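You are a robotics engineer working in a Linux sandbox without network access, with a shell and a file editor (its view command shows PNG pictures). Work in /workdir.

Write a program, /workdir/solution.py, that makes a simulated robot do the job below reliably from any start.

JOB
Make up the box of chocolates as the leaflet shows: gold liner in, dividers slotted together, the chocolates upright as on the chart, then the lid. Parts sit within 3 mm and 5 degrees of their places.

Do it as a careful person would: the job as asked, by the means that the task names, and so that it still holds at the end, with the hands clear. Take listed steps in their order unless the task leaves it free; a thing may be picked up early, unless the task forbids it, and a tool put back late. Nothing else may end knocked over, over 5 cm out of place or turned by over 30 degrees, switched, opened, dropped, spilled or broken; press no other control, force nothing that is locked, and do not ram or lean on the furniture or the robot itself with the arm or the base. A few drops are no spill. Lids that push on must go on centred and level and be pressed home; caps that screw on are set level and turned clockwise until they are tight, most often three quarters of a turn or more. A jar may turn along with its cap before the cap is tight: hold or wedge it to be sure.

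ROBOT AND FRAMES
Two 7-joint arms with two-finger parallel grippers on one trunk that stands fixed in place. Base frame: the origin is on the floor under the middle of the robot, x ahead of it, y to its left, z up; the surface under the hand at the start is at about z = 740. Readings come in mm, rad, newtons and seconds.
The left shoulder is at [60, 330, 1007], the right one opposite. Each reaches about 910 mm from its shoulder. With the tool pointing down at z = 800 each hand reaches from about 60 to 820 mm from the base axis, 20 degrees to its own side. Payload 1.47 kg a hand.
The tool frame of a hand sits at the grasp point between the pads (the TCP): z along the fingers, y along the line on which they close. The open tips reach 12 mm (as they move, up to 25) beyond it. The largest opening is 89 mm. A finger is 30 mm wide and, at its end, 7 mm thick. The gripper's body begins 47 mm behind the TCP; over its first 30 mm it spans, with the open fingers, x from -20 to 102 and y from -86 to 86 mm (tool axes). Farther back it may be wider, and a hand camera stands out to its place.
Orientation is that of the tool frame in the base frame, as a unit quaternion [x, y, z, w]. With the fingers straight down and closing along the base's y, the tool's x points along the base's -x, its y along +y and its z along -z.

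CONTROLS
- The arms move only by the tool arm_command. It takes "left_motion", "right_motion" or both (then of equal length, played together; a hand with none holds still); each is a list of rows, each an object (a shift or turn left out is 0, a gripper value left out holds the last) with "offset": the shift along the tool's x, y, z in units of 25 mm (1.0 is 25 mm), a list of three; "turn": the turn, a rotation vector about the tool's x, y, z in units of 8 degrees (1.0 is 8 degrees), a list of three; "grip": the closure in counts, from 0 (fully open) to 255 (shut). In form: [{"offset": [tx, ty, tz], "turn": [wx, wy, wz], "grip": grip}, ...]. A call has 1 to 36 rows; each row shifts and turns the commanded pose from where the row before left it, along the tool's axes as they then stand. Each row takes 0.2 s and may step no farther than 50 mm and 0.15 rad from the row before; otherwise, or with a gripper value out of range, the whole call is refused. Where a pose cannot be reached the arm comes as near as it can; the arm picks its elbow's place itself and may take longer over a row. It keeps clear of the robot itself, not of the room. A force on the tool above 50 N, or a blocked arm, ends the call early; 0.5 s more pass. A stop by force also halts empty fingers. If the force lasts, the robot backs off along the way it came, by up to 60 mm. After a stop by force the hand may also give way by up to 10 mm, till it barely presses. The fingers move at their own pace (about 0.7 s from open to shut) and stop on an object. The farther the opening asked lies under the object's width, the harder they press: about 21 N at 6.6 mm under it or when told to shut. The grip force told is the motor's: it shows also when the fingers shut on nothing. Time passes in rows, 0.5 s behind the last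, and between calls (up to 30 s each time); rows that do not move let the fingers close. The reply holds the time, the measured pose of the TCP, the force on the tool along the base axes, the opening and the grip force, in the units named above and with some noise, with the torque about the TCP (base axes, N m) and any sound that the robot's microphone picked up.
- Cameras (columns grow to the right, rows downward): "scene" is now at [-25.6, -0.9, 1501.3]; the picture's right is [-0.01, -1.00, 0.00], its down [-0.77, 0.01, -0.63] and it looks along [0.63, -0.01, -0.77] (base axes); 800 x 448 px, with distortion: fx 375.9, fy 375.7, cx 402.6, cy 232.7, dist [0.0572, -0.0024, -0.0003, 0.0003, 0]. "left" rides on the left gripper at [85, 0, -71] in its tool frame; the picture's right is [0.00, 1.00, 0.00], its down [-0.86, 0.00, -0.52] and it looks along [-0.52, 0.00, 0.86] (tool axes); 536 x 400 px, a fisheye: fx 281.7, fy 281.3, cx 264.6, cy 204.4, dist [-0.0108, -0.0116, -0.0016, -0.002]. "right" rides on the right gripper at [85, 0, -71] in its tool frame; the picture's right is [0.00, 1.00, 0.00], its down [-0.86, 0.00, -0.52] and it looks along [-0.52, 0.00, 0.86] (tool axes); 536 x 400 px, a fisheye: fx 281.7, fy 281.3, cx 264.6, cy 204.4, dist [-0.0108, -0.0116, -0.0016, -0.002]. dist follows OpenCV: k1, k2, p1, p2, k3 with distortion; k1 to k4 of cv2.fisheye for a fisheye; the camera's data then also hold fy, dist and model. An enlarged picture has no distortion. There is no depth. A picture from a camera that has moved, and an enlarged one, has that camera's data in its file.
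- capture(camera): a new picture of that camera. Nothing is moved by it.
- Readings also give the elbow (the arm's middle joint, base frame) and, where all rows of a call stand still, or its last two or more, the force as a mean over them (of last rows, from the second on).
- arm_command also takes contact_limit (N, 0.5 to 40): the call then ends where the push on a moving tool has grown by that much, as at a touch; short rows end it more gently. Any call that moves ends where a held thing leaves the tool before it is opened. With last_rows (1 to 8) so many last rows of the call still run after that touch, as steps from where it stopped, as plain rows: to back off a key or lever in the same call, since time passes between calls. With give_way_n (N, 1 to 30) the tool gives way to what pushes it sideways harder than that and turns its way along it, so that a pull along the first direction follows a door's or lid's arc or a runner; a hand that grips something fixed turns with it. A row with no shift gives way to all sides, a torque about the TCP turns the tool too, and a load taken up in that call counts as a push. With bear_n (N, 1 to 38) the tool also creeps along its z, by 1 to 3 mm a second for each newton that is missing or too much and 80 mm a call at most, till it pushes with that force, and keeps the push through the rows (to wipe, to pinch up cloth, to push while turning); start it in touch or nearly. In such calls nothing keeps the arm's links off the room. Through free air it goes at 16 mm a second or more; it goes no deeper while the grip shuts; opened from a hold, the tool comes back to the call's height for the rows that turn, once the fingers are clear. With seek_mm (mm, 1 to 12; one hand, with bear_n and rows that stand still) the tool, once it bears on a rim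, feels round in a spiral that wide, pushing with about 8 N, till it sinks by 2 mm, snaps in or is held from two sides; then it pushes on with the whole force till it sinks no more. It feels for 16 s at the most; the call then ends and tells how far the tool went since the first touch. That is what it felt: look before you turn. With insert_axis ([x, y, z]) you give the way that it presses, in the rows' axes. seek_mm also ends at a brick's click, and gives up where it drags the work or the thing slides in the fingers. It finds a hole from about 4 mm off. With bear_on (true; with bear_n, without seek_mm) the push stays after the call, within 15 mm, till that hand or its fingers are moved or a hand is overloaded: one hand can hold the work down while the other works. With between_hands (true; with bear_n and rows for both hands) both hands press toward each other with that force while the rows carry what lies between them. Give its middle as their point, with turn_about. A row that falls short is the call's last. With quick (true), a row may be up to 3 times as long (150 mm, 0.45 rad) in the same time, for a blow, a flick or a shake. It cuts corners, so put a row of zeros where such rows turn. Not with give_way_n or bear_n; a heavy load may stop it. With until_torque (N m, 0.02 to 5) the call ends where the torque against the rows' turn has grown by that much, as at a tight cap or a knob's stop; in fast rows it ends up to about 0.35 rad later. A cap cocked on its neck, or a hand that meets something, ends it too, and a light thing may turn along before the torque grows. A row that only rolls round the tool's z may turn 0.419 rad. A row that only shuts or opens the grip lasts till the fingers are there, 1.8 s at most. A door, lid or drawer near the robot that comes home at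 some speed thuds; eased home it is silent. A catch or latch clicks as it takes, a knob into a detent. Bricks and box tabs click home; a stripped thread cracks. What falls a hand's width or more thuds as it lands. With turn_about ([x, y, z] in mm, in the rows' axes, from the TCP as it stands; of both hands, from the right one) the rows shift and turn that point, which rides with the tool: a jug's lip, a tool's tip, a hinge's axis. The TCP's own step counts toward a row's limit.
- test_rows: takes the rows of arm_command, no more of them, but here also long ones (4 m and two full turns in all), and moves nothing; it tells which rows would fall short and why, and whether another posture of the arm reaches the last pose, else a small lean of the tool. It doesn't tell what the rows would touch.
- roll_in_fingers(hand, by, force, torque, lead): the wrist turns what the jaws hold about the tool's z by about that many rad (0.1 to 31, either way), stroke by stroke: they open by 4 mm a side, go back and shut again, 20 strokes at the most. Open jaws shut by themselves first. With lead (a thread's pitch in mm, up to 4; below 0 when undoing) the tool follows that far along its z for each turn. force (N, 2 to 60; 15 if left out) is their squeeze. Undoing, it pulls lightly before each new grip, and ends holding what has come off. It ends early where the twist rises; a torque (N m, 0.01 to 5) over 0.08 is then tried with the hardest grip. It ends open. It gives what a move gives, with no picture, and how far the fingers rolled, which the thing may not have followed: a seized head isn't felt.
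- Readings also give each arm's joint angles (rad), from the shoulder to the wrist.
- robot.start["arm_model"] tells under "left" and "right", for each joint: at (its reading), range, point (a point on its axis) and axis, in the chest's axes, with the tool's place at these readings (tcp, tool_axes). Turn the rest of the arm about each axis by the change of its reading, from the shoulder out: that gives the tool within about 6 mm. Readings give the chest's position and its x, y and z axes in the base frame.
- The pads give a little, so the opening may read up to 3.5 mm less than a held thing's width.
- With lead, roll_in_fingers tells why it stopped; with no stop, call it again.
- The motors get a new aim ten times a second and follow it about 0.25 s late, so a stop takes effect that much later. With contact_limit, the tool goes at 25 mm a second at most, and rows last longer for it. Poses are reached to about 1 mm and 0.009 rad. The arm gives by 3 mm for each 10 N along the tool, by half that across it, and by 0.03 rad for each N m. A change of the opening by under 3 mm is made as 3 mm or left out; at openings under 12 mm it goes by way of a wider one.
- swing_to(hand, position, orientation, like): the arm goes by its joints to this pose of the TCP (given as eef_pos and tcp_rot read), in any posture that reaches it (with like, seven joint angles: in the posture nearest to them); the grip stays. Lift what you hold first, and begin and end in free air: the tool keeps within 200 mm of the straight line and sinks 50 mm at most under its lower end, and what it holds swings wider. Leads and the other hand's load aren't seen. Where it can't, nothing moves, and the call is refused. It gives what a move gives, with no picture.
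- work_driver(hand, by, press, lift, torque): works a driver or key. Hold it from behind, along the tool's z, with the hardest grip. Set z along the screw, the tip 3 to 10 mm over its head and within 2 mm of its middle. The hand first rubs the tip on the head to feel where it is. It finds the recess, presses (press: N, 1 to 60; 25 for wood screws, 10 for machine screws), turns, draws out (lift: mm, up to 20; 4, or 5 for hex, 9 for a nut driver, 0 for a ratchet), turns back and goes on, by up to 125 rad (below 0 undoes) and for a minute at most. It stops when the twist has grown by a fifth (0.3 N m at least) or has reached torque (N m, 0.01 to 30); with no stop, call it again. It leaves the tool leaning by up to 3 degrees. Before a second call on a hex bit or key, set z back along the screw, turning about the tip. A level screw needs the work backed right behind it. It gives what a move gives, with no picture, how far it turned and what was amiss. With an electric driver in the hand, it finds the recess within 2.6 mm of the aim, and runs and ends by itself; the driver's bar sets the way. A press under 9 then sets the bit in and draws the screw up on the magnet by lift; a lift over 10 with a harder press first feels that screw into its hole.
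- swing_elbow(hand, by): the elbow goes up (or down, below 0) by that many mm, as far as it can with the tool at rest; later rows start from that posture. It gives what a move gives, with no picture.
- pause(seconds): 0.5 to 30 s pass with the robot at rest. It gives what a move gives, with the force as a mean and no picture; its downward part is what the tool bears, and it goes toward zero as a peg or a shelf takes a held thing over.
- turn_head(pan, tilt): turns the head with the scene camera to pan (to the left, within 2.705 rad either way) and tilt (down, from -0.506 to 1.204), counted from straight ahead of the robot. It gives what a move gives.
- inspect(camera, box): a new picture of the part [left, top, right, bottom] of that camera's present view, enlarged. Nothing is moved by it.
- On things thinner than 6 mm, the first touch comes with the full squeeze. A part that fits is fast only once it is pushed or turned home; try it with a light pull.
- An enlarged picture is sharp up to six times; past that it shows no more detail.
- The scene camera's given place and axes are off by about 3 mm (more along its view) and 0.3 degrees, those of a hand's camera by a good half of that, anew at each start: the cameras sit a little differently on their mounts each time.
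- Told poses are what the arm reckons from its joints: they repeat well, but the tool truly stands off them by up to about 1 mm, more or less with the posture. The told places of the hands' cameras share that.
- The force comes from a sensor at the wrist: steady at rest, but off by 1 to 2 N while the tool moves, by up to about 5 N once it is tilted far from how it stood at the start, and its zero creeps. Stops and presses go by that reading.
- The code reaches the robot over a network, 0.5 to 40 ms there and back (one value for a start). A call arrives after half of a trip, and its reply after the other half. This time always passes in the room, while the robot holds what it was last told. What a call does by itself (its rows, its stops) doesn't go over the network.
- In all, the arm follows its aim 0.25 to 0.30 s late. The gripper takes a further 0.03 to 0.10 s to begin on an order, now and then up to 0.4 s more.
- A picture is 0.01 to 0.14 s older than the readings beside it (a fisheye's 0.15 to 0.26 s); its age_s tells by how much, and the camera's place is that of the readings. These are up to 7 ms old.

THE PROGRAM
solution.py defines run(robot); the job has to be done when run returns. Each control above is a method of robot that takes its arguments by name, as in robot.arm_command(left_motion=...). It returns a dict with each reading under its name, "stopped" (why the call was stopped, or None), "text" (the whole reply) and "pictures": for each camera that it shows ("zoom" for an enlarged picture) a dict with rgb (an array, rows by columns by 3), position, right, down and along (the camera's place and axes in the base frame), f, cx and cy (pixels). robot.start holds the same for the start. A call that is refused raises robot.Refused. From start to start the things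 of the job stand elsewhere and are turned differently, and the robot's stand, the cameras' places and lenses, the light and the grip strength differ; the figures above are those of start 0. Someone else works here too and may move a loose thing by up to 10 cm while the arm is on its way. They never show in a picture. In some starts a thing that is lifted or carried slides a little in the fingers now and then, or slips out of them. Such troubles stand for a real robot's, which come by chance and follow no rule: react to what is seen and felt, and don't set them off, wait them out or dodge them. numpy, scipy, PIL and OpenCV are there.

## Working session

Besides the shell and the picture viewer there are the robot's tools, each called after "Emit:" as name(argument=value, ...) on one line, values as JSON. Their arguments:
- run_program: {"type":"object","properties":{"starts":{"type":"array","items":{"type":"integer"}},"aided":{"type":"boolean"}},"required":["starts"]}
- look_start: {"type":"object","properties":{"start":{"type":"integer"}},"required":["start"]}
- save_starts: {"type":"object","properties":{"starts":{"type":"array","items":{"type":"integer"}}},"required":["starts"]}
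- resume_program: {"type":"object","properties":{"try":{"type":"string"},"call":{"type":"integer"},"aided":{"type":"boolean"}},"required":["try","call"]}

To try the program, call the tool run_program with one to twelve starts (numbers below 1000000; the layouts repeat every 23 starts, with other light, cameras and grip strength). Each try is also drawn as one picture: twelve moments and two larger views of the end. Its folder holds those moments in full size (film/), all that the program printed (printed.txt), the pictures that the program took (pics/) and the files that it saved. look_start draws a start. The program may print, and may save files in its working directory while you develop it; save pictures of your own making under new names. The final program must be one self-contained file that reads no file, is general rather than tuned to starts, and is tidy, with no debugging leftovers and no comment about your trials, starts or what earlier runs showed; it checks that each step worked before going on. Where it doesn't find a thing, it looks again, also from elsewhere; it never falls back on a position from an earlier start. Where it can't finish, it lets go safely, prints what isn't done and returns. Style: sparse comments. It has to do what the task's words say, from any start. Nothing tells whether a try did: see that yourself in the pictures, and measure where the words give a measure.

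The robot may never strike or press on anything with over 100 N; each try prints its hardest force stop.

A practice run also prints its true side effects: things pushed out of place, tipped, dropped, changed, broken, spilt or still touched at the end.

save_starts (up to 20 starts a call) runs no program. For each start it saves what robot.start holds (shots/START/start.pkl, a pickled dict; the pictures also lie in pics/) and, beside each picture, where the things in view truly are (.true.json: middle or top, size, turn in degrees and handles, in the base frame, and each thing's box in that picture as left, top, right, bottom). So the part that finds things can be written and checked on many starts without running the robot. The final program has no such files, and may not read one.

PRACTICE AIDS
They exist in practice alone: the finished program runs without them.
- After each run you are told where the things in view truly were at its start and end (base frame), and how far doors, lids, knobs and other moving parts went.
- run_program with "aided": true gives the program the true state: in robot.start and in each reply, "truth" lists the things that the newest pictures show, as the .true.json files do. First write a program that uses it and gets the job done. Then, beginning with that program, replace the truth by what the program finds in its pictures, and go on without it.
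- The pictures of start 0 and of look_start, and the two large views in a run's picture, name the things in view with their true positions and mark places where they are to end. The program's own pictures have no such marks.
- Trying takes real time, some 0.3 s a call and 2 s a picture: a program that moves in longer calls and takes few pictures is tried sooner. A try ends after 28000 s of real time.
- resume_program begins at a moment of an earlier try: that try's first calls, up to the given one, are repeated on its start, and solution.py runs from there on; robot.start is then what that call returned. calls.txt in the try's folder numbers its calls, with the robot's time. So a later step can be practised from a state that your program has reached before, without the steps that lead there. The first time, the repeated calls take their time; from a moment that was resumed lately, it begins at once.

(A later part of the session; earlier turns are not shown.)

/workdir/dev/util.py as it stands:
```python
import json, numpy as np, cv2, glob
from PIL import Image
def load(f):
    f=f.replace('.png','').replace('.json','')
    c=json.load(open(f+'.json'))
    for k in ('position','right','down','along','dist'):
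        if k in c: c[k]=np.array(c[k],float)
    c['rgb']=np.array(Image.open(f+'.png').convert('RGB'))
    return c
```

```bash
cd /workdir && cat src/a_geom.py src/b_fit.py
```

```text
"""Makes up the box of chocolates: liner, dividers, chocolates as on the chart, lid."""
import cv2
import numpy as np
from scipy import ndimage, optimize
from scipy.spatial.transform import Rotation

HANDS = ('left', 'right')
X, Y, Z = np.eye(3)
RANDOM = np.random.default_rng(1)


class Trouble(Exception):
    """A step that did not come off."""


# ---------------------------------------------------------------- geometry

def unit(v):
    v = np.asarray(v, float)
    return v / np.maximum(np.linalg.norm(v, axis=-1, keepdims=True), 1e-12)


def pose(p=(0, 0, 0), turn=(0, 0, 0)):
    """A 4 x 4 pose from a place and a rotation vector or matrix."""
    T = np.eye(4)
    turn = np.array(turn, float)
    T[:3, :3] = turn if turn.ndim == 2 else cv2.Rodrigues(turn)[0]
    T[:3, 3] = p
    return T


def inv(T):
    return pose(-T[:3, :3].T @ T[:3, 3], T[:3, :3].T)


def apply(T, points):
    return np.asarray(points, float) @ T[:3, :3].T + T[:3, 3]


def shifted(T, by):
    return pose(by) @ T


def turned(T, turn, about):
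    return pose(about, turn) @ pose(-np.asarray(about, float)) @ T


def rotvec(T):
    return Rotation.from_matrix(T[:3, :3]).as_rotvec()


def gap(A, B):
    """Distance (mm) and angle (rad) between two poses."""
    return np.linalg.norm(A[:3, 3] - B[:3, 3]), np.linalg.norm(rotvec(inv(A) @ B))


def yaw_of(T):
    return np.arctan2(T[1, 0], T[0, 0])


def angle(a, b):
    return np.arccos(np.clip(unit(a) @ unit(b), -1, 1))


def heading(yaw):
    return np.array([np.cos(yaw), np.sin(yaw), 0.0])


def corners(lo, hi):
    return np.array([[x, y, z] for x in (lo[0], hi[0]) for y in (lo[1], hi[1]) for z in (lo[2], hi[2])], float)


HALF_TURN = pose(turn=np.pi * Z)
DOWN = pose(turn=np.pi * Y)


# ---------------------------------------------------------------- shapes

class Shape:
    """Blocks (low and high corner) that make up a thing, and the edges that show on it."""

    def __init__(self, blocks, edges=(), colour=None, piece=12.0):
        self.blocks = np.array(blocks, float)
        self.lo, self.hi = self.blocks[:, 0].min(0), self.blocks[:, 1].max(0)
        self.corners = corners(self.lo, self.hi)
        self.colour = colour
        points, along, line = [], [], []
        for index, (a, b) in enumerate(np.array(edges, float).reshape(-1, 2, 3)):
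            count = max(1, round(np.linalg.norm(b - a) / piece))
            for i in range(count):
                points.append(a + np.outer((i + np.linspace(0.14, 0.86, 8)) / count, b - a))
                along.append(unit(b - a))
                line.append(index)
        self.points, self.along, self.line = np.array(points), np.array(along), np.array(line)

    def hit(self, T, origin, rays, grow=0.0):
        """How far along each ray the thing begins."""
        o = apply(inv(T), origin)
        d = (rays @ T[:3, :3])[..., None, :]
        d = np.where(abs(d) < 1e-9, 1e-9, d)
        a, b = (self.blocks[:, 0] - grow - o) / d, (self.blocks[:, 1] + grow - o) / d
        near, far = np.minimum(a, b).max(-1), np.maximum(a, b).min(-1)
        return np.where((near < far) & (near > 0), near, np.inf).min(-1)

    def distance(self, T, points):
        p = apply(inv(T), points)[..., None, :]
        d = np.maximum(self.blocks[:, 0] - p, p - self.blocks[:, 1])
        return (np.linalg.norm(np.maximum(d, 0), axis=-1) + np.minimum(d.max(-1), 0)).min(-1)


def ring(a, b, z):
    c = [(-a, -b, z), (a, -b, z), (a, b, z), (-a, b, z)]
    return [(c[i], c[(i + 1) % 4]) for i in range(4)]


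def tray(length, width, height, wall, floor):
    a, b = length / 2, width / 2
    blocks = [((-a, -b, 0), (a, b, floor)),
              ((-a, -b, 0), (a, wall - b, height)), ((-a, b - wall, 0), (a, b, height)),
              ((-a, -b, 0), (wall - a, b, height)), ((a - wall, -b, 0), (a, b, height))]
    return blocks, (ring(a, b, height) + ring(a - wall, b - wall, height)
                    + ring(a, b, 0) + ring(a - wall, b - wall, floor))


def slab(lo, hi):
    c = corners(lo, hi)
    return [(lo, hi)], [(c[i], c[i | k]) for i in range(8) for k in (1, 2, 4) if not i & k]


def tip_reach(opening):
    """How far the finger tips lie beyond the TCP."""
    return np.sqrt(55 ** 2 - (opening / 2 - 9.2) ** 2) - 29.5


def gripper(opening):
    w, t = opening / 2, tip_reach(opening)
    blocks = [((-22, -52, -80), (22, 52, -46)), ((-40, -46, -150), (40, 46, -66))]
    for s in (-1, 1):
        for x, y0, y1, z0, z1 in ((16, w, w + 7, t - 45, t), (14, w, w + 13, t - 45, t - 17),
                                  (19, w + 2, w + 22, t - 60, t - 36), (19, w / 2 + 2, w / 2 + 48, -60, t - 48)):
            blocks.append(((-x, min(s * y0, s * y1), z0), (x, max(s * y0, s * y1), z1)))
    return Shape(blocks)


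def finger_tips(opening):
    """The fingers' ends with the edges that make their outline in the hand's camera."""
    w, t = opening / 2, tip_reach(opening)
    blocks, edges = [], []
    for s in (-1, 1):
        for x0, x1, y0, y1, z in ((-14.6, 15, w, w + 2, t - 2.7), (-15, 15.8, w + 2, w + 7, t - 3.8)):
            blocks.append(((x0, min(s * y0, s * y1), t - 45), (x1, max(s * y0, s * y1), z)))
        edges += [((12, s * w, t - 2.7), (-12, s * w, t - 2.7)), ((-14.6, s * w, t - 5.7), (-14.6, s * w, t - 35)),
                  ((15.8, s * (w + 7), t - 5), (15.8, s * (w + 7), t - 16)),
                  ((15.8, s * (w + 2.8), t - 3.8), (15.8, s * (w + 6.4), t - 3.8))]
    return Shape(blocks, edges, colour=(-0.33, -0.33, -0.33), piece=5.0)


# ---------------------------------------------------------------- pictures

def lens(cam, local):
    """Pixels of points given in the camera's axes, with the lens's distortion."""
    x, y, z = np.moveaxis(local, -1, 0)
    k = cam['dist']
    if cam['model'] == 'fisheye':
        r = np.maximum(np.hypot(x, y), 1e-9)
        t = np.arctan2(r, z)
        g = t * (1 + k[0] * t ** 2 + k[1] * t ** 4 + k[2] * t ** 6 + k[3] * t ** 8) / r
    else:
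        r2 = (x * x + y * y) / z ** 2
        g = (1 + k[0] * r2 + k[1] * r2 ** 2) / z
    return np.stack([cam['f'] * g * x + cam['cx'], cam['fy'] * g * y + cam['cy']], -1)


def camera_pose(cam):
    u, _, v = np.linalg.svd(np.stack([cam['right'], cam['down'], cam['along']], 1))
    return pose(cam['position'], u @ v)


class View:
    """An enlarged (undistorted) picture; tool and opening are those of the hand that took it."""

    def __init__(self, picture, fix=np.eye(4), tool=None, opening=None):
        self.rgb = picture['rgb'].astype(np.float32)
        self.f, self.centre = picture['f'], np.array([picture['cx'], picture['cy']])
        self.T = camera_pose(picture) @ fix
        self.place = self.T[:3, 3]
        self.size = np.array(self.rgb.shape[1::-1])
        self.tool, self.opening = tool, opening

    def local(self, points):
        return (np.asarray(points, float) - self.place) @ self.T[:3, :3]

    def project(self, points):
        p = self.local(points)
        return self.f * p[..., :2] / np.maximum(p[..., 2:], 1.0) + self.centre

    def rays(self, uv):
        d = (np.asarray(uv, float) - self.centre) / self.f
        return np.concatenate([d, np.ones_like(d[..., :1])], -1) @ self.T[:3, :3].T

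    def at_height(self, uv, z):
        d = self.rays(uv)
        return self.place + d * (z - self.place[2]) / d[..., 2:]

    def inside(self, uv, margin=3):
        return ((uv > margin) & (uv < self.size - 1 - margin)).all(-1)

    def hidden(self, points, grow=2.0):
        """Which points the hand's own fingers cover."""
        if self.tool is None:
            return np.zeros(np.shape(points)[:-1], bool)
        return gripper(self.opening).hit(self.tool, self.place, points - self.place, grow) < 1

    def sample(self, uv, image=None):
        image = self.rgb if image is None else image
        grid = np.asarray(uv, np.float32).reshape(-1, uv.shape[-2], 2)
        out = cv2.remap(image, grid, None, cv2.INTER_LINEAR, borderMode=cv2.BORDER_REPLICATE)
        return out.reshape(uv.shape[:-1] + image.shape[2:])


def tint(rgb, colour):
    """How strongly a colour tends to that of a material; the light's colour only adds a constant."""
    return np.log(rgb + 12) @ np.array(colour, np.float32)


# ---------------------------------------------------------------- fitting a shape's edges to pictures

class Edges:
    """The contrast across each visible piece of a shape's edges, and how a change of pose moves the piece."""

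    def __init__(self, view, shape, T, others, reach, tinted):
        points = apply(T, shape.points)
        uv = view.project(points)
        rays = points - view.place
        seen = view.inside(uv) & (shape.hit(T, view.place, rays, -0.12) > 0.999) & ~view.hidden(points, 1.0 + reach / 3)
        for other, place, margin in others:
            seen &= other.hit(place, view.place, rays, margin) > 0.999
        run = uv[:, -1] - uv[:, 0]
        keep = (seen.sum(1) >= 5) & (np.linalg.norm(run, axis=1) > 2)
        self.count = int(keep.sum())
        if not self.count:
            return
        uv, seen, self.line = uv[keep], seen[keep], shape.line[keep]
        normal = unit(run[keep] @ [[0, 1], [-1, 0]])
        self.mid = (shape.points[keep] * seen[..., None]).sum(1) / seen.sum(1)[:, None]
        mid = apply(T, self.mid)
        self.uv, self.normal = view.project(mid), normal
        slope = np.stack([((view.project(mid + 0.01 * d) - self.uv) * normal).sum(1) for d in T[:3, :3].T], 1) / 0.01
        self.scale = np.linalg.norm(slope, axis=1)
        slope /= self.scale[:, None]
        self.jacobian = np.hstack([slope, np.cross(self.mid, slope)])
        self.step = reach / 30
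        offsets = np.arange(-30, 31) * self.step
        across = uv[:, :, None] + (self.scale[:, None] * offsets)[:, None, :, None] * normal[:, None, None]
        pixel = 1 / np.median(self.scale)
        blur = max(0.6, 0.7 * self.step / pixel)
        profile = view.sample(across, cv2.GaussianBlur(view.rgb, (0, 0), blur))
        profile = (profile * seen[..., None, None]).sum(1) / seen.sum(1)[:, None, None]
        width = 2.5 * np.hypot(blur, 0.7) / (self.scale[:, None] * self.step)
        self.contrast = np.linalg.norm(np.gradient(profile, axis=1), axis=2) * width / (profile.mean((1, 2))[:, None] + 30)
        self.score = self.contrast / (self.contrast + 0.2)
        sides = [np.isfinite(shape.hit(T, view.place, view.rays(self.uv + s * normal * self.scale[:, None])))
                 for s in (-0.3, 0.3)]
        self.outline = sides[1].astype(int) - sides[0]
        if tinted:
            rise = np.gradient(tint(profile, shape.colour), axis=1) * width * self.outline[:, None]
            self.score = np.where(self.outline[:, None] != 0, 2.5 * rise / (abs(rise) + 0.3), 0.6 * self.score)

    def total(self, changes):
        at = np.clip(changes @ self.jacobian.T / self.step + 30, 0, 59.999)
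        low, rows = at.astype(int), np.arange(self.count)
        return (self.score[rows, low] * (1 + low - at) + self.score[rows, low + 1] * (at - low)).sum(1)

    def nearest(self, spread):
        """Offset (mm) and strength of the picture's edge beside each piece."""
        c = self.contrast
        peak = (c[:, 1:-1] > c[:, :-2]) & (c[:, 1:-1] >= c[:, 2:])
        weight = peak * c[:, 1:-1] * np.exp(-0.5 * (np.arange(-29, 30) * self.step / spread) ** 2)
        i, rows = weight.argmax(1) + 1, np.arange(self.count)
        a, b, d = c[rows, i - 1], c[rows, i], c[rows, i + 1]
        offset = (i - 30 + np.clip(0.5 * (a - d) / np.minimum(a - 2 * b + d, -1e-9), -1, 1)) * self.step
        return offset, np.where(weight.max(1) > 0, b / (b + 0.15), 0)


def search(total, spread, rounds=4, count=1500):
    """The change of pose that scores best, from ever tighter samples round the best so far."""
    mean, shape = np.zeros(len(spread)), np.diag(spread)
    best = mean[None]
    for _ in range(rounds):
        tries = np.vstack([best, mean + RANDOM.normal(size=(count, len(spread))) @ shape])
        value = total(tries) - 0.25 * ((tries / spread) ** 2).sum(1)
        best = tries[np.argsort(-value)[:25]]
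        mean = best[:3].mean(0)
        shape = 1.2 * np.linalg.cholesky(np.cov(best.T) + np.diag((0.03 * spread) ** 2)).T
    return best[0]


def fit(views, shape, T, spread, others=()):
    """Fits a shape's pose. spread: how unsure its place (mm) and turn (rad) are, along its own axes.
    Returns the pose and the share of its edges that the pictures bear out."""
    spread = np.array(spread, float)
    lever = np.linalg.norm(shape.hi - shape.lo) / 2
    start, loose = T, spread

    def edges(reach, tinted):
        found = [Edges(view, shape, T, others, reach, tinted) for view in views]
        return [e for e in found if e.count]

    while True:
        size = max(loose[:3].max(), loose[3:].max() * lever)
        found = edges(max(3.5 * size, 2.0), shape.colour is not None and size > 0.6)
        if sum(e.count for e in found) < 4:
            return start, 0.0
        change = search(lambda tries: sum(e.total(tries) for e in found), loose)
        T = T @ pose(change[:3], change[3:])
        if size < 0.6:
            break
        loose = np.minimum(loose, 0.42 * size * np.repeat([1, 1 / lever], 3))
    for near in (0.45, 0.3, 0.3):
        found = edges(1.5, False)
        if not found:
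            return start, 0.0
        jacobian = np.vstack([e.jacobian for e in found])
        noise = np.concatenate([np.maximum(0.12, 0.4 / e.scale) for e in found])
        offset, strength = np.hstack([e.nearest(np.maximum(near, 1 / np.median(e.scale))) for e in found])
        moved = inv(start) @ T
        moved = np.concatenate([moved[:3, 3], rotvec(moved)])
        change = np.zeros(6)
        for _ in range(5):
            miss = (offset - jacobian @ change) / noise
            weight = strength / (1 + miss ** 2 / 2) ** 2 / noise ** 2 / 2
            change = np.linalg.solve((jacobian.T * weight) @ jacobian + np.diag(spread ** -2),
                                     jacobian.T @ (weight * offset) - moved / spread ** 2)
        T = T @ pose(change[:3], change[3:])
    return T, float(np.mean((abs(miss) < 3) & (strength > 0.3)))
```

```bash
cd /workdir && cat src/b_sweet.py src/c_arm.py dev/hook.py dev/lib.py
```

```text
# ---------------------------------------------------------------- the pose and kind of a chocolate

# Colours as (log red/green, log green/blue, log brightness beside its surroundings), with their spreads.
DOMES = {'raspberry': ((1.05, 0.03, 0.0), (0.25, 0.16, 0.45)), 'white': ((0.12, 0.24, 0.2), (0.1, 0.13, 0.28)),
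         'green tea': ((-0.1, 0.75, -0.1), (0.12, 0.18, 0.45)), 'dark': ((0.32, 0.26, -0.65), (0.14, 0.14, 0.33)),
         'gold foil': ((0.3, 1.0, 0.0), (0.12, 0.22, 0.5)), 'strawberry': ((0.52, -0.08, 0.1), (0.14, 0.14, 0.4))}
DECORATED = {'raspberry': 0.1, 'white': 0.0, 'green tea': 0.0, 'dark': 0.25, 'gold foil': 0.05, 'strawberry': 0.25}
CREAM, CUP = ((0.13, 0.2, 0.15), (0.14, 0.18, 0.4)), ((0.24, 0.26, -0.85), (0.14, 0.16, 0.33))
KINDS = list(DOMES)
ARC = np.linspace(0, np.pi / 2, 8)
PROFILE = np.vstack([[(11.4, -10.5), (13.6, 1.5)], np.stack([12.7 * np.cos(ARC), 2.5 + 8 * np.sin(ARC)], 1)])
HEIGHT, RADIUS = 21.0, 13.5


def hues(rgb):
    light = np.log(rgb + 12)
    return np.stack([light[..., 0] - light[..., 1], light[..., 1] - light[..., 2], light.max(-1)], -1)


def likeness(colours, middle, spread):
    return np.exp(-0.5 * (((colours - np.float32(middle)) / np.float32(spread)) ** 2).sum(-1))


def surface():
    """Rings (radius, height, normal, area, part) on a chocolate: part 0 is the cup, 1 the dome."""
    rings = [(r, -10.5, 0, -1, 0.6 * r * 3.8, 0) for r in (2.0, 5.7, 9.4)]
    rings += [(11.4 + 2.2 * s, 12 * s - 10.5, 0.98, -0.18, 49, 0) for s in (0.17, 0.5, 0.83)]
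    for a in np.radians([9, 27, 45, 63, 81]):
        n = np.array([8 * np.cos(a), 12.7 * np.sin(a)])
        rings.append((12.7 * np.cos(a), 2.5 + 8 * np.sin(a), *unit(n), 4 * np.cos(a) * np.linalg.norm(n), 1))
    turn = np.arange(14) * np.pi / 7
    r, z, nr, nz, area, part = np.repeat(np.array(rings), 14, axis=0).T
    turn = np.tile(turn, len(rings)) + z + r
    return (np.stack([r * np.cos(turn), r * np.sin(turn), z], 1),
            np.stack([nr * np.cos(turn), nr * np.sin(turn), nz], 1), area, part == 1)


class Patch:
    """The part of a picture round a chocolate, seen straight on, with its edges and colours."""
    PIXEL, SIZE = 0.4, 140
    POINTS, NORMALS, AREAS, ON_DOME = surface()

    def __init__(self, view, centre):
        self.place, self.depth = view.place, np.linalg.norm(centre - view.place)
        along = unit(centre - view.place)
        right = unit(np.cross(view.T[:3, 1], along))
        self.axes = np.stack([right, np.cross(along, right), along], 1)
        grid = (np.arange(self.SIZE) - (self.SIZE - 1) / 2) * self.PIXEL
        points = centre + grid[None, :, None] * right + grid[:, None, None] * self.axes[:, 1]
        uv = view.project(points)
        scale = view.f / self.depth
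        rgb = view.sample(uv, cv2.GaussianBlur(view.rgb, (0, 0), max(0.5, 0.25 * scale)))
        seen = view.inside(uv, 0) & ~np.kron(view.hidden(points[1::4, 1::4], 1.0), np.ones((4, 4), bool))
        self.colours = hues(rgb)
        around = seen & (abs(np.hypot(grid[:, None], grid) - 19) < 3)
        self.colours[..., 2] -= np.median(self.colours[around, 2]) if around.any() else 5.0
        gy, gx = np.gradient(cv2.GaussianBlur(np.log(rgb + 12), (0, 0), 0.8), axis=(0, 1))
        faint = 0.05 * min(1.0, 0.3 * scale + 0.2)
        weight = seen / ((gx * gx + gy * gy).sum(-1) + faint ** 2)
        self.lines = np.float32(np.stack([(gx * gx - gy * gy).sum(-1), 2 * (gx * gy).sum(-1)], -1) * weight[..., None])
        cream = likeness(self.colours, *CREAM)
        fits = [likeness(self.colours, *CUP)]
        fits += [np.maximum(likeness(self.colours, *DOMES[k]), 1.6 * DECORATED[k] * cream) * (1 - DECORATED[k] / 2)
                 for k in KINDS]
        self.fits = np.float32(np.where(seen[..., None], np.log(np.stack(fits, -1) + 0.03), -1.5))
        self.blur(1.0)

    def blur(self, mm):
        size = mm / self.PIXEL
        self.edge_map = cv2.GaussianBlur(self.lines, (0, 0), size) * np.hypot(1, 1.6 * mm)
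        self.fit_maps = [cv2.GaussianBlur(self.fits[..., i:i + 4], (0, 0), max(size, 1.5)) for i in (0, 4)]

    def pick(self, image, points):
        uv = np.float32(points[..., :2] / points[..., 2:] * (self.depth / self.PIXEL) + (self.SIZE - 1) / 2)
        return cv2.remap(image, uv, None, cv2.INTER_LINEAR, borderMode=cv2.BORDER_REPLICATE)

    def along(self, points, seen=True):
        """Length of a closed line that lies on edges of the picture, and its whole length."""
        step = np.roll(points[..., :2], -1, 1) - points[..., :2]
        length = np.linalg.norm(step, axis=-1) + 1e-6
        lines = self.pick(self.edge_map, (points + np.roll(points, -1, 1)) / 2)
        on = ((step[..., 1] ** 2 - step[..., 0] ** 2) * lines[..., 0] - 2 * step[..., 0] * step[..., 1] * lines[..., 1])
        return (on / length * seen).sum(1), (length * seen).sum(1)

    def score(self, centres, axes):
        """For each pose: how well the outline lies on edges, and how well the colours suit each kind."""
        c, a = ((centres - self.place) @ self.axes)[:, None], (axes @ self.axes)[:, None]
        sight = unit(c)
        turn = np.arange(32) * np.pi / 16
        n = np.stack([np.cos(turn), np.sin(turn), 0 * turn], 1)
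        n = unit(n - sight * ((n * sight).sum(-1, keepdims=True) + RADIUS / self.depth))
        s = (n * a).sum(-1, keepdims=True)
        r, z = np.moveaxis(PROFILE[(np.sqrt(np.maximum(1 - s * s, 0)) * PROFILE[:, 0] + s * PROFILE[:, 1]).argmax(-1)], -1, 0)
        on, length = self.along(c + r[..., None] * unit(n - s * a) + z[..., None] * a)
        u = unit(np.cross(a, [0.31, 0.57, 0.76]))
        frame = np.concatenate([u, np.cross(a, u), a], 1)
        out = np.stack([np.cos(turn), np.sin(turn), 0 * turn], 1) @ frame
        near = np.clip(-3 * (out * sight).sum(-1), 0, 1)
        rim = self.along(c + 13.0 * out + 1.8 * a, near)[0]
        points = c + self.POINTS @ frame
        weight = np.maximum(-((self.NORMALS @ frame) * unit(points)).sum(-1), 0) * self.AREAS
        fits = np.concatenate([self.pick(image, points) for image in self.fit_maps], -1)
        colour = (weight[..., None] * np.where(self.ON_DOME[:, None], fits[..., 1:], fits[..., :1])).sum(1)
        return (on + 0.4 * rim) / length, colour / weight.sum(1)[:, None], (weight * self.ON_DOME).sum(1) / weight.sum(1)


class Chocolate:
    def __init__(self, centre, axis=Z, kind=None, quality=0.0):
        self.centre, self.axis, self.kind, self.quality = np.array(centre, float), np.array(axis, float), kind, quality

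    @property
    def tilt(self):
        return angle(self.axis, Z)


def fit_chocolate(views, centre, spread, axis=None, lean=0.2, count=900):
    """Fits a chocolate near centre (spread: mm along x, y, z); with no axis given it may lie any way."""
    patches = [Patch(view, centre) for view in views]
    spread = np.array(spread, float)

    def value(centres, axes):
        edge, colour, dome = (np.mean(v, 0) for v in zip(*[p.score(centres, axes) for p in patches]))
        prior = 0.01 * (((centres - centre) / spread) ** 2).sum(1)
        if axis is not None:
            prior += 0.02 * (1 - axes @ axis) / lean ** 2
        return edge + 0.35 * colour.max(1) - prior, edge, colour, dome

    centres = centre + RANDOM.normal(size=(2 * count, 3)) * spread
    if axis is None:
        axes = unit(RANDOM.normal(size=centres.shape) + 3 * Z * (RANDOM.random((2 * count, 1)) < 0.3))
    else:
        axes = unit(axis + lean * RANDOM.normal(size=centres.shape))
    for blur, keep in ((1.5, 60), (1.1, 40), (0.8, 25), (0.5, 15), (0.35, 10), (0.3, 6), (0.3, 1)):
        for patch in patches:
            patch.blur(blur)
        values, edge, colour, dome = value(centres, axes)
        best = np.argsort(-values)[:keep]
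        if keep == 1:
            break
        parents = np.concatenate([best, RANDOM.choice(best, count)])
        noise = RANDOM.normal(size=(2, len(parents), 3)) * RANDOM.random((len(parents), 1)) * blur
        noise[:, :keep] = 0
        centres = centres[parents] + noise[0] * np.minimum(spread, [1.5, 1.5, 2.5])
        axes = unit(axes[parents] + noise[1] * min(lean, 0.25) * 1.5)
    i = best[0]
    kind = KINDS[colour[i].argmax()] if dome[i] > 0.3 else None
    found = Chocolate(centres[i], axes[i], kind, edge[i] + 0.35 * colour[i].max())
    found.edge, found.colour = edge[i], colour[i]
    return found


# ---------------------------------------------------------------- arms

def tool_down(p, yaw):
    """Fingers straight down, with the tool's x (the camera's side) along that heading."""
    return pose(p, (yaw + np.pi) * Z) @ DOWN


class Arm:
    def __init__(self, robot, side):
        start = robot.start
        self.robot, self.side, self.sign = robot, side, 1 if side == 'left' else -1
        self.shoulder = (np.array(start['chest position'])
                         + np.array(start['arm_model'][side]['point'][0]) @ np.array(start['chest axes']))
        self.camera = start['pictures'][side]
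        self.read(start)
        self.aim = self.tool
        self.mount, self.fix = inv(self.tool) @ camera_pose(self.camera), np.eye(4)

    def read(self, reply):
        self.tool = pose(reply[self.side + '_eef_pos'], Rotation.from_quat(reply[self.side + '_tcp_rot']).as_matrix())
        self.opening = reply[self.side + '_gripper_width']
        self.squeeze = reply[self.side + '_finger_force']
        self.force = np.array(reply[self.side + '_contact_force'])
        self.wrist = self.sign * reply[self.side + '_joint angles'][6]

    def outward(self, p):
        return np.arctan2(p[1] - self.shoulder[1], p[0] - self.shoulder[0])

    def stretch(self, T):
        """Distance from shoulder to wrist that a tool pose needs; the arm is straight at 649 mm."""
        d = T[:3, 3] - 247 * T[:3, 2] - self.shoulder
        along = d @ T[:3, 2]
        return np.hypot(along, np.linalg.norm(d - along * T[:3, 2]) - 76)

    def split(self, T):
        """Place, lean and twist of a tool pose. The twist is 0 with the camera outward and can't pass +-pi."""
        lean = unit(np.cross(-Z, T[:3, 2])) * angle(-Z, T[:3, 2])
        twist = yaw_of(pose(turn=-lean) @ T) - self.outward(T[:3, 3])
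        return np.concatenate([T[:3, 3], lean, [(twist + np.pi) % (2 * np.pi) - np.pi]])

    def join(self, v):
        return turned(tool_down(v[:3], self.outward(v) + v[6]), v[3:6], v[:3])

    def reaches(self, T):
        return 260 < self.stretch(T) < 636 and abs(self.split(T)[6]) < 2.8

    def rows(self, goals, step):
        rows, at, twist = [], self.aim, self.wrist
        for goal in goals:
            a, b = self.split(at), self.split(goal)
            a[6] += 2 * np.pi * round((twist - a[6]) / (2 * np.pi))
            twist = b[6]
            distance, turn = gap(at, goal)
            direct = turn < 0.5 and distance < 150
            if not direct:
                turn = sum(gap(self.join(a + (b - a) * i / 6), self.join(a + (b - a) * (i + 1) / 6))[1] for i in range(6))
            count = int(max(1, np.ceil(distance / step), np.ceil(turn / 0.125)))
            first, spin = at, rotvec(inv(at) @ goal)
            for share in np.arange(1, count + 1) / count:
                to = self.join(a + (b - a) * share)
                if direct:
                    to = pose(to[:3, 3], (first @ pose(turn=spin * share))[:3, :3])
                change = inv(at) @ to
                rows.append({'offset': (change[:3, 3] / 25).tolist(), 'turn': (np.degrees(rotvec(change)) / 8).tolist()})
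                at = to
        return rows

    def go(self, *goals, step=40.0, opening=None, rest=0, **limits):
        """Moves through the goals; returns why the motion was stopped, if it was."""
        rows = self.rows(goals, step) + [{'offset': [0, 0, 0]} for _ in range(rest)]
        if opening is not None:
            rows[0]['grip'] = int(np.clip(round((89.3 - opening) / 0.352), 0, 255))
        stopped = None
        for i in range(0, len(rows), 36):
            reply = self.robot.arm_command(**{self.side + '_motion': rows[i:i + 36]}, **limits)
            self.read(reply)
            stopped = reply['stopped']
            if stopped:
                break
        self.aim = goals[-1] if goals else self.aim
        distance, turn = gap(self.aim, self.tool)
        if stopped or distance > 1.5 or turn > 0.012:
            self.aim = self.tool
        return stopped

    def grip(self, opening):
        self.go(opening=opening, rest=1)

    def calibrate(self):
        """Finds how the camera really sits, from the outline of the finger tips."""
        shifts = []
        for opening in (89, 30):
            self.grip(opening)
            shape = finger_tips(self.opening)
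            view = self.look(apply(self.tool, corners(shape.lo + [-4, -4, 18], shape.hi + 4)))
            tool, view.tool = view.tool, None
            seen, quality = fit([view], shape, tool, [1.8, 1.8, 1.8, 3e-4, 3e-4, 3e-4])
            if quality > 0.7:
                shifts.append((tool[:3, 3] - seen[:3, 3]) @ view.T[:3, :3])
        if shifts:
            self.fix = self.fix @ pose(np.mean(shifts, 0))
        return bool(shifts)

    def look(self, points):
        """An enlarged picture of these points from where the hand is."""
        uv = lens(self.camera, apply(inv(self.tool @ self.mount), points))
        size = np.array(self.camera['rgb'].shape[1::-1]) - 1
        lo = np.clip(np.floor(uv.min(0)), 0, size - 20)
        hi = np.clip(np.ceil(uv.max(0)), lo + 20, size)
        picture = self.robot.inspect(camera=self.side, box=[int(v) for v in (*lo, *hi)])['pictures']['zoom']
        return View(picture, self.fix, camera_pose(picture) @ inv(self.mount), self.opening)


# ======== dev hooks
import sys, pickle, time
np.set_printoptions(precision=2, suppress=True, linewidth=220)
_read = Arm.read
def _r(self, reply):
    _read(self, reply); self.reply = reply
Arm.read = _r
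VIEWS = []
def keep(name, obj):
    pickle.dump(obj, open(name + '.pkl', 'wb'))
def vdump(v):
    return dict(rgb=v.rgb.astype(np.uint8), f=v.f, centre=v.centre, T=v.T, tool=v.tool, opening=v.opening)
def show(T):
    return '%s %s' % (np.round(T[:3, 3], 2), np.round(np.degrees(rotvec(T)), 2))
import json, glob, os
def truth():
    layout = int(os.getcwd().split('start')[-1].split('_')[0].split('/')[0]) % 23
    seen = {}
    for f in glob.glob(f'/workdir/shots/{layout}/pics/*.true.json'):
        for t in json.load(open(f))['things']: seen[(t['name'], tuple(t['centre']))] = t
    return [seen[k] for k in sorted(seen)]
def boot(robot):
    sys.stdout = open('log.txt', 'w', buffering=1)
    arms = {h: Arm(robot, h) for h in HANDS}
    for a in arms.values():
        print(a.calibrate(), a.fix[:3, 3])
        a.go(a.join(np.array([300, 520 * a.sign, 1000, 0, 0, 0, 0])))
        print(a.reply[a.side + '_joint angles'])
        a.read(robot.swing_elbow(hand=a.side, by=200))
        print(a.reply[a.side + '_joint angles'], gap(a.tool, a.aim))
    return arms
def cube(c, s):
    return corners(np.array(c) - np.array(s) / 2, np.array(c) + np.array(s) / 2)
import sys; sys.path.insert(0,'/workdir/dev')
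import glob,types,time,pickle,json,os
from util import *; from draw import *
S=types.ModuleType('S'); exec(compile(''.join(open(f).read() for f in sorted(glob.glob('/workdir/src/*.py'))),'S','exec'),S.__dict__)
np.set_printoptions(precision=2,suppress=True,linewidth=220)
def vload(d):
    v=S.View.__new__(S.View); v.__dict__.update(d); v.rgb=d['rgb'].astype(np.float32); v.place=v.T[:3,3]; v.size=np.array(v.rgb.shape[1::-1]); return v
def data(run,name='data'):
    return pickle.load(open(glob.glob(f'/workdir/runs/{run}*/{name}.pkl')[0],'rb'))
def show(T):
    return '%s %s' % (np.round(T[:3, 3], 2), np.round(np.degrees(S.rotvec(T)), 2))
def truth(layout):
    seen={}
    for f in glob.glob(f'/workdir/shots/{layout%23}/pics/*.true.json'):
        for t in json.load(open(f))['things']: seen[(t['name'],tuple(t['centre']))]=t
    return [seen[k] for k in sorted(seen)]
RUNS=sorted(glob.glob('/workdir/runs/01[123]*/data.pkl'),key=lambda f:int(f.split('start')[1].split('/')[0])%23)
```

```bash
cd /workdir && cat dev/util.py dev/draw.py dev/a11.py dev/a9.py dev/a15.py dev/e8.py dev/e9.py dev/mont.py dev/tt.py; ls runs; ls runs/006_start3/pics | head -80
```

```text
import json, numpy as np, cv2, glob
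from PIL import Image
def load(f):
    f=f.replace('.png','').replace('.json','')
    c=json.load(open(f+'.json'))
    for k in ('position','right','down','along','dist'):
        if k in c: c[k]=np.array(c[k],float)
    c['rgb']=np.array(Image.open(f+'.png').convert('RGB'))
    return c
import numpy as np, cv2
from PIL import Image
def overlay(S, view, items, k=2, others=()):
    im=cv2.resize(view.rgb,None,fx=k,fy=k,interpolation=cv2.INTER_CUBIC).clip(0,255).astype(np.uint8).copy()
    for shape,T in items:
        if not len(shape.points):
            for b in shape.blocks:
                c=view.project(S.apply(T,S.corners(*b)))*k+(k-1)/2
                for i in range(8):
                    for m in (1,2,4):
                        if not i&m: cv2.line(im,tuple(c[i].astype(int)),tuple(c[i|m].astype(int)),(0,255,0),1)
            continue
        P=S.apply(T,shape.points); ok=(shape.hit(T,view.place,P-view.place,-.12)>.999)&~view.hidden(P,1)
        for o,p,m in others: ok&=o.hit(p,view.place,P-view.place,m)>.999
        for u in (view.project(P)*k+(k-1)/2)[ok]:
            x,y=int(round(u[0])),int(round(u[1]))
            if 0<=x<im.shape[1] and 0<=y<im.shape[0]: im[y,x]=(0,255,255); im[y,min(x+1,im.shape[1]-1)]=(0,0,255)
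    return im
def sheet(ims,cols,f,scale=1):
    h=max(i.shape[0] for i in ims);w=max(i.shape[1] for i in ims)
    W=np.zeros((h*((len(ims)+cols-1)//cols),w*cols,3),np.uint8)
    for k,i in enumerate(ims): W[(k//cols)*h:(k//cols)*h+i.shape[0],(k%cols)*w:(k%cols)*w+i.shape[1]]=i
    if scale!=1: W=cv2.resize(W,None,fx=scale,fy=scale,interpolation=cv2.INTER_AREA)
    Image.fromarray(W).save(f)
from lib import *
def ortho(tiles,z=756,k=2.):
    xs=np.arange(1050,250,-k);ys=np.arange(640,-620,-k)
    P=np.stack(np.broadcast_arrays(xs[:,None],ys[None],z),-1)
    out=np.zeros(P.shape,np.float32);best=np.zeros(P.shape[:2])
    for v in tiles:
        uv=v.project(P); m=np.minimum(uv,v.size-1-uv).min(-1); kk=m>best
        out[kk]=v.sample(uv,cv2.GaussianBlur(v.rgb,(0,0),1.))[kk]; best=np.maximum(best,m)
    return out
RUNS=sorted(glob.glob('/workdir/runs/01[123]*/data.pkl'),key=lambda f:int(f.split('start')[1].split('/')[0])%23)
if __name__=='__main__':
    ims=[ortho([vload(t) for t in pickle.load(open(f,'rb'))['tiles']]).astype(np.uint8) for f in RUNS]
    for i,im in enumerate(ims): cv2.putText(im,str(i),(5,25),0,1,(0,255,255),2)
    sheet(ims[:12],3,'m1.png'); sheet(ims[12:],3,'m2.png')
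from lib import *
d=data(sys.argv[1])
tiles=[vload(t) for t in d['tiles']]
xs=np.arange(1050,200,-1.);ys=np.arange(640,-620,-1.)
P=np.stack(np.broadcast_arrays(xs[:,None],ys[None],755.),-1)
out=np.zeros(P.shape);best=np.zeros(P.shape[:2])
for v in tiles:
    uv=v.project(P); m=np.minimum(uv,v.size-1-uv).min(-1); k=m>best
    out[k]=v.sample(uv)[k]; best=np.maximum(best,m)
Image.fromarray(out.astype(np.uint8)).save('m1.png')
from lib import *
def drawc(v,c,px=.2,n=220,centre=None):
    centre=c.centre if centre is None else centre
    w=S.unit(centre-v.place); e1=S.unit(np.cross(v.T[:3,1],w)); e2=np.cross(w,e1); g=(np.arange(n)-(n-1)/2)*px
    im=v.sample(v.project(centre+g[None,:,None]*e1+g[:,None,None]*e2)).clip(0,255).astype(np.uint8).copy(); D=np.linalg.norm(centre-v.place)
    u=S.unit(np.cross(c.axis,[.31,.57,.76])); t=np.linspace(0,6.28,40)[:,None]; o=np.cos(t)*u+np.sin(t)*np.cross(c.axis,u)
    for (r,z),col in zip(S.PROFILE[[0,1,6,9]],[(0,0,255),(0,255,255),(0,255,0),(0,255,0)]):
        p=c.centre+r*o+z*c.axis-v.place; q=np.c_[p@e1,p@e2]/(p@w)[:,None]*D/px+(n-1)/2
        for x,y in q.round().astype(int):
            if 0<=x<n and 0<=y<n: im[y,x]=col
    return im
if __name__=='__main__':
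    allc=[x for f in sorted(glob.glob('/workdir/runs/014*/chocs.pkl')) for x in pickle.load(open(f,'rb'))]
    rng=np.random.default_rng(0); ims=[];res=[];t0=time.time()
    for k,(t,vs) in enumerate(allc):
        c=np.array(t['centre'],float); vs=list(map(vload,vs))
        f=S.fit_chocolate(vs,c+rng.normal(size=3)*[2.5,2.5,3],[3,3,4])
        e=f.centre-c; dt=np.degrees(f.tilt)-t['tilt']; res.append([*e,dt,f.quality,f.edge,f.colour.max()])
        bad=abs(dt)>7 or np.linalg.norm(e)>2 or not t['name'].startswith(str(f.kind))
        if bad: print(k,t['name'],t['tilt'],f.kind,e,round(dt,1),round(f.quality,2),round(f.edge,2),f.colour)
        if bad or k%12==0: ims+=[drawc(v,f) for v in vs]
    res=np.array(res); print((time.time()-t0)/len(allc),'med',np.median(res,0),'mad',np.median(abs(res-np.median(res,0)),0),'q',np.sort(res[:,4])[:6])
    sheet(ims[:32],8,'m1.png')
def run(robot):
    sys.stdout = open('log.txt', 'w', buffering=1)
    arms = {h: Arm(robot, h) for h in HANDS}
    out = {}
    for h, a in arms.items():
        vs = []
        for w in (89, 30):
            a.grip(w)
            t = tip_reach(a.opening)
            vs.append(vdump(a.look(apply(a.tool, corners((-18, -w/2-10, t-25), (18, w/2+10, t+2))))))
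        out[h] = vs
        out[h + 'mount'] = a.mount
        print(a.go(tool_down([300, 520 * a.sign, 1000], a.sign * -2.0)), show(a.tool), a.reply[h + '_joint angles'], a.reply[h + '_elbow'])
    r = robot.turn_head(pan=0.03, tilt=0.9)
    cam = robot.capture(camera='scene')['pictures']['scene']
    tiles = []
    for x in ((270, 640), (600, 1040)):
        for y in ((170, 590), (-190, 230), (-550, -130)):
            uv = lens(cam, apply(inv(camera_pose(cam)), corners((x[0], y[0], 740), (x[1], y[1], 770))))
            lo, hi = np.maximum(uv.min(0), 0), np.minimum(uv.max(0), [799, 447])
            tiles.append(vdump(View(robot.inspect(camera='scene', box=[int(v) for v in (*lo, *hi)])['pictures']['zoom'])))
    out['tiles'] = tiles
    out['truth'] = robot.capture(camera='scene').get('truth')
    keep('data', out)
def run(robot):
    arms = boot(robot)
    out = []
    for a in arms.values():
        a.grip(42)
        for t in truth():
            if 'choc' not in t['name']: continue
            c = np.array(t['centre'])
            if (c[1] > 0) != (a.sign > 0): continue
            for pitch in np.radians([0, 15, 25, 35, 45, 55]):
                T = a.join(np.r_[c, 0, 0, 0, RANDOM.uniform(-1.4, 1.4) if pitch == 0 else 0]) @ pose(turn=pitch * Y) @ pose([0, 0, -21])
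                if a.stretch(T) < 625: break
            vs = []
            for P in (shifted(T @ pose([-85, 0, 0]), 75 * Z), shifted(T, 32 * Z)):
                s = a.go(P, rest=2)
                vs.append(vdump(a.look(cube(c, [44, 44, 34]))))
            print(t['name'], c, t['tilt'], round(pitch, 2), s, gap(a.tool, P), a.reply[a.side + '_joint angles'], round(a.split(P)[6], 2))
            out.append((t, vs))
            a.go(shifted(P, 20 * Z))
        a.go(a.join(np.array([300, 520 * a.sign, 1000, 0, 0, 0, 0])))
    keep('chocs', out)
import sys
from PIL import Image, ImageDraw
out,cols=sys.argv[1],int(sys.argv[2]); fs=sys.argv[3:]
ims=[Image.open(f).convert('RGB') for f in fs]
w=max(i.width for i in ims);h=max(i.height for i in ims)
W=Image.new('RGB',(w*cols,h*((len(ims)+cols-1)//cols)))
for k,i in enumerate(ims):
    W.paste(i,((k%cols)*w,(k//cols)*h)); ImageDraw.Draw(W).text(((k%cols)*w+3,(k//cols)*h+3),fs[k].split('/')[-1],fill=(0,255,255))
W.save(out)
import json,sys,glob
for s in map(int,sys.argv[1:]):
    seen={}
    for f in glob.glob(f'shots/{s}/pics/*.true.json'):
        for t in json.load(open(f))['things']:
            seen[(t['name'],tuple(t['centre']))]=t
    print('== start',s)
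    for k in sorted(seen):
        t=seen[k]
        print('  %-24s'%t['name'],t['centre'],t['size'],'yaw',t['yaw'],'tilt',t['tilt'],t['foot_top_z'],{a:b for a,b in t.items() if a not in('name','centre','size','yaw','tilt','foot_top_z','box')} or '')
002_start1
004_start0
005_start23
005_start24
005_start25
006_start3
007_start3
008_start3
009_start3
010_start3
011_start26
012_start27
012_start28
012_start29
012_start30
012_start31
012_start32
012_start33
012_start34
012_start35
012_start36
012_start37
013_start38
013_start39
013_start40
013_start41
013_start42
013_start43
013_start44
013_start45
013_start46
013_start47
013_start48
014_start49
014_start51
014_start55
014_start60
014_start64
014_start71
000_left.json
000_left.png
000_right.json
000_right.png
000_scene.json
000_scene.png
004_zoom.json
004_zoom.png
007_zoom.json
007_zoom.png
009_zoom.json
009_zoom.png
011_zoom.json
011_zoom.png
013_zoom.json
013_zoom.png
050_zoom.json
050_zoom.png
051_zoom.json
051_zoom.png
052_zoom.json
052_zoom.png
054_zoom.json
054_zoom.png
056_zoom.json
056_zoom.png
057_zoom.json
057_zoom.png
060_zoom.json
060_zoom.png
061_zoom.json
061_zoom.png
063_zoom.json
063_zoom.png
064_zoom.json
064_zoom.png
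067_zoom.json
067_zoom.png
069_zoom.json
069_zoom.png
072_zoom.json
072_zoom.png
076_zoom.json
076_zoom.png
077_zoom.json
077_zoom.png
079_zoom.json
079_zoom.png
080_zoom.json
080_zoom.png
083_zoom.json
083_zoom.png
084_zoom.json
084_zoom.png
088_zoom.json
088_zoom.png
089_zoom.json
089_zoom.png
091_zoom.json
091_zoom.png
092_zoom.json
092_zoom.png
094_zoom.json
094_zoom.png
096_zoom.json
096_zoom.png
```

View /workdir/start0/pics/000_scene.png

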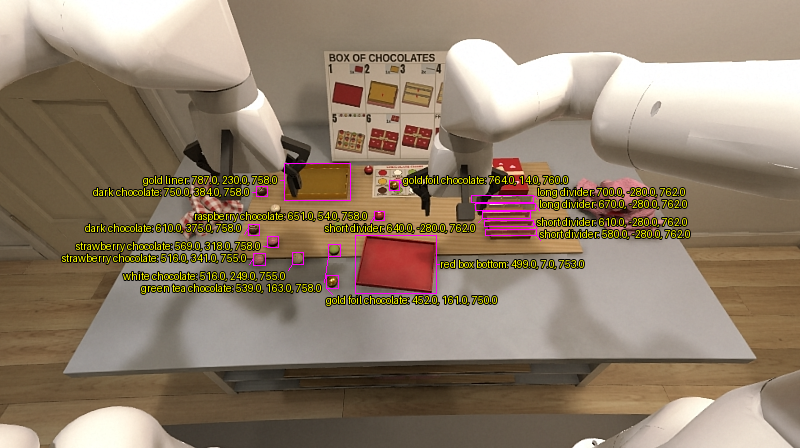

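```bash
cd /workdir/dev && python3 a11.py && python3 -c "
from PIL import Image
print(Image.open('m1.png').size)"
```

```text
(1890, 1600)
```

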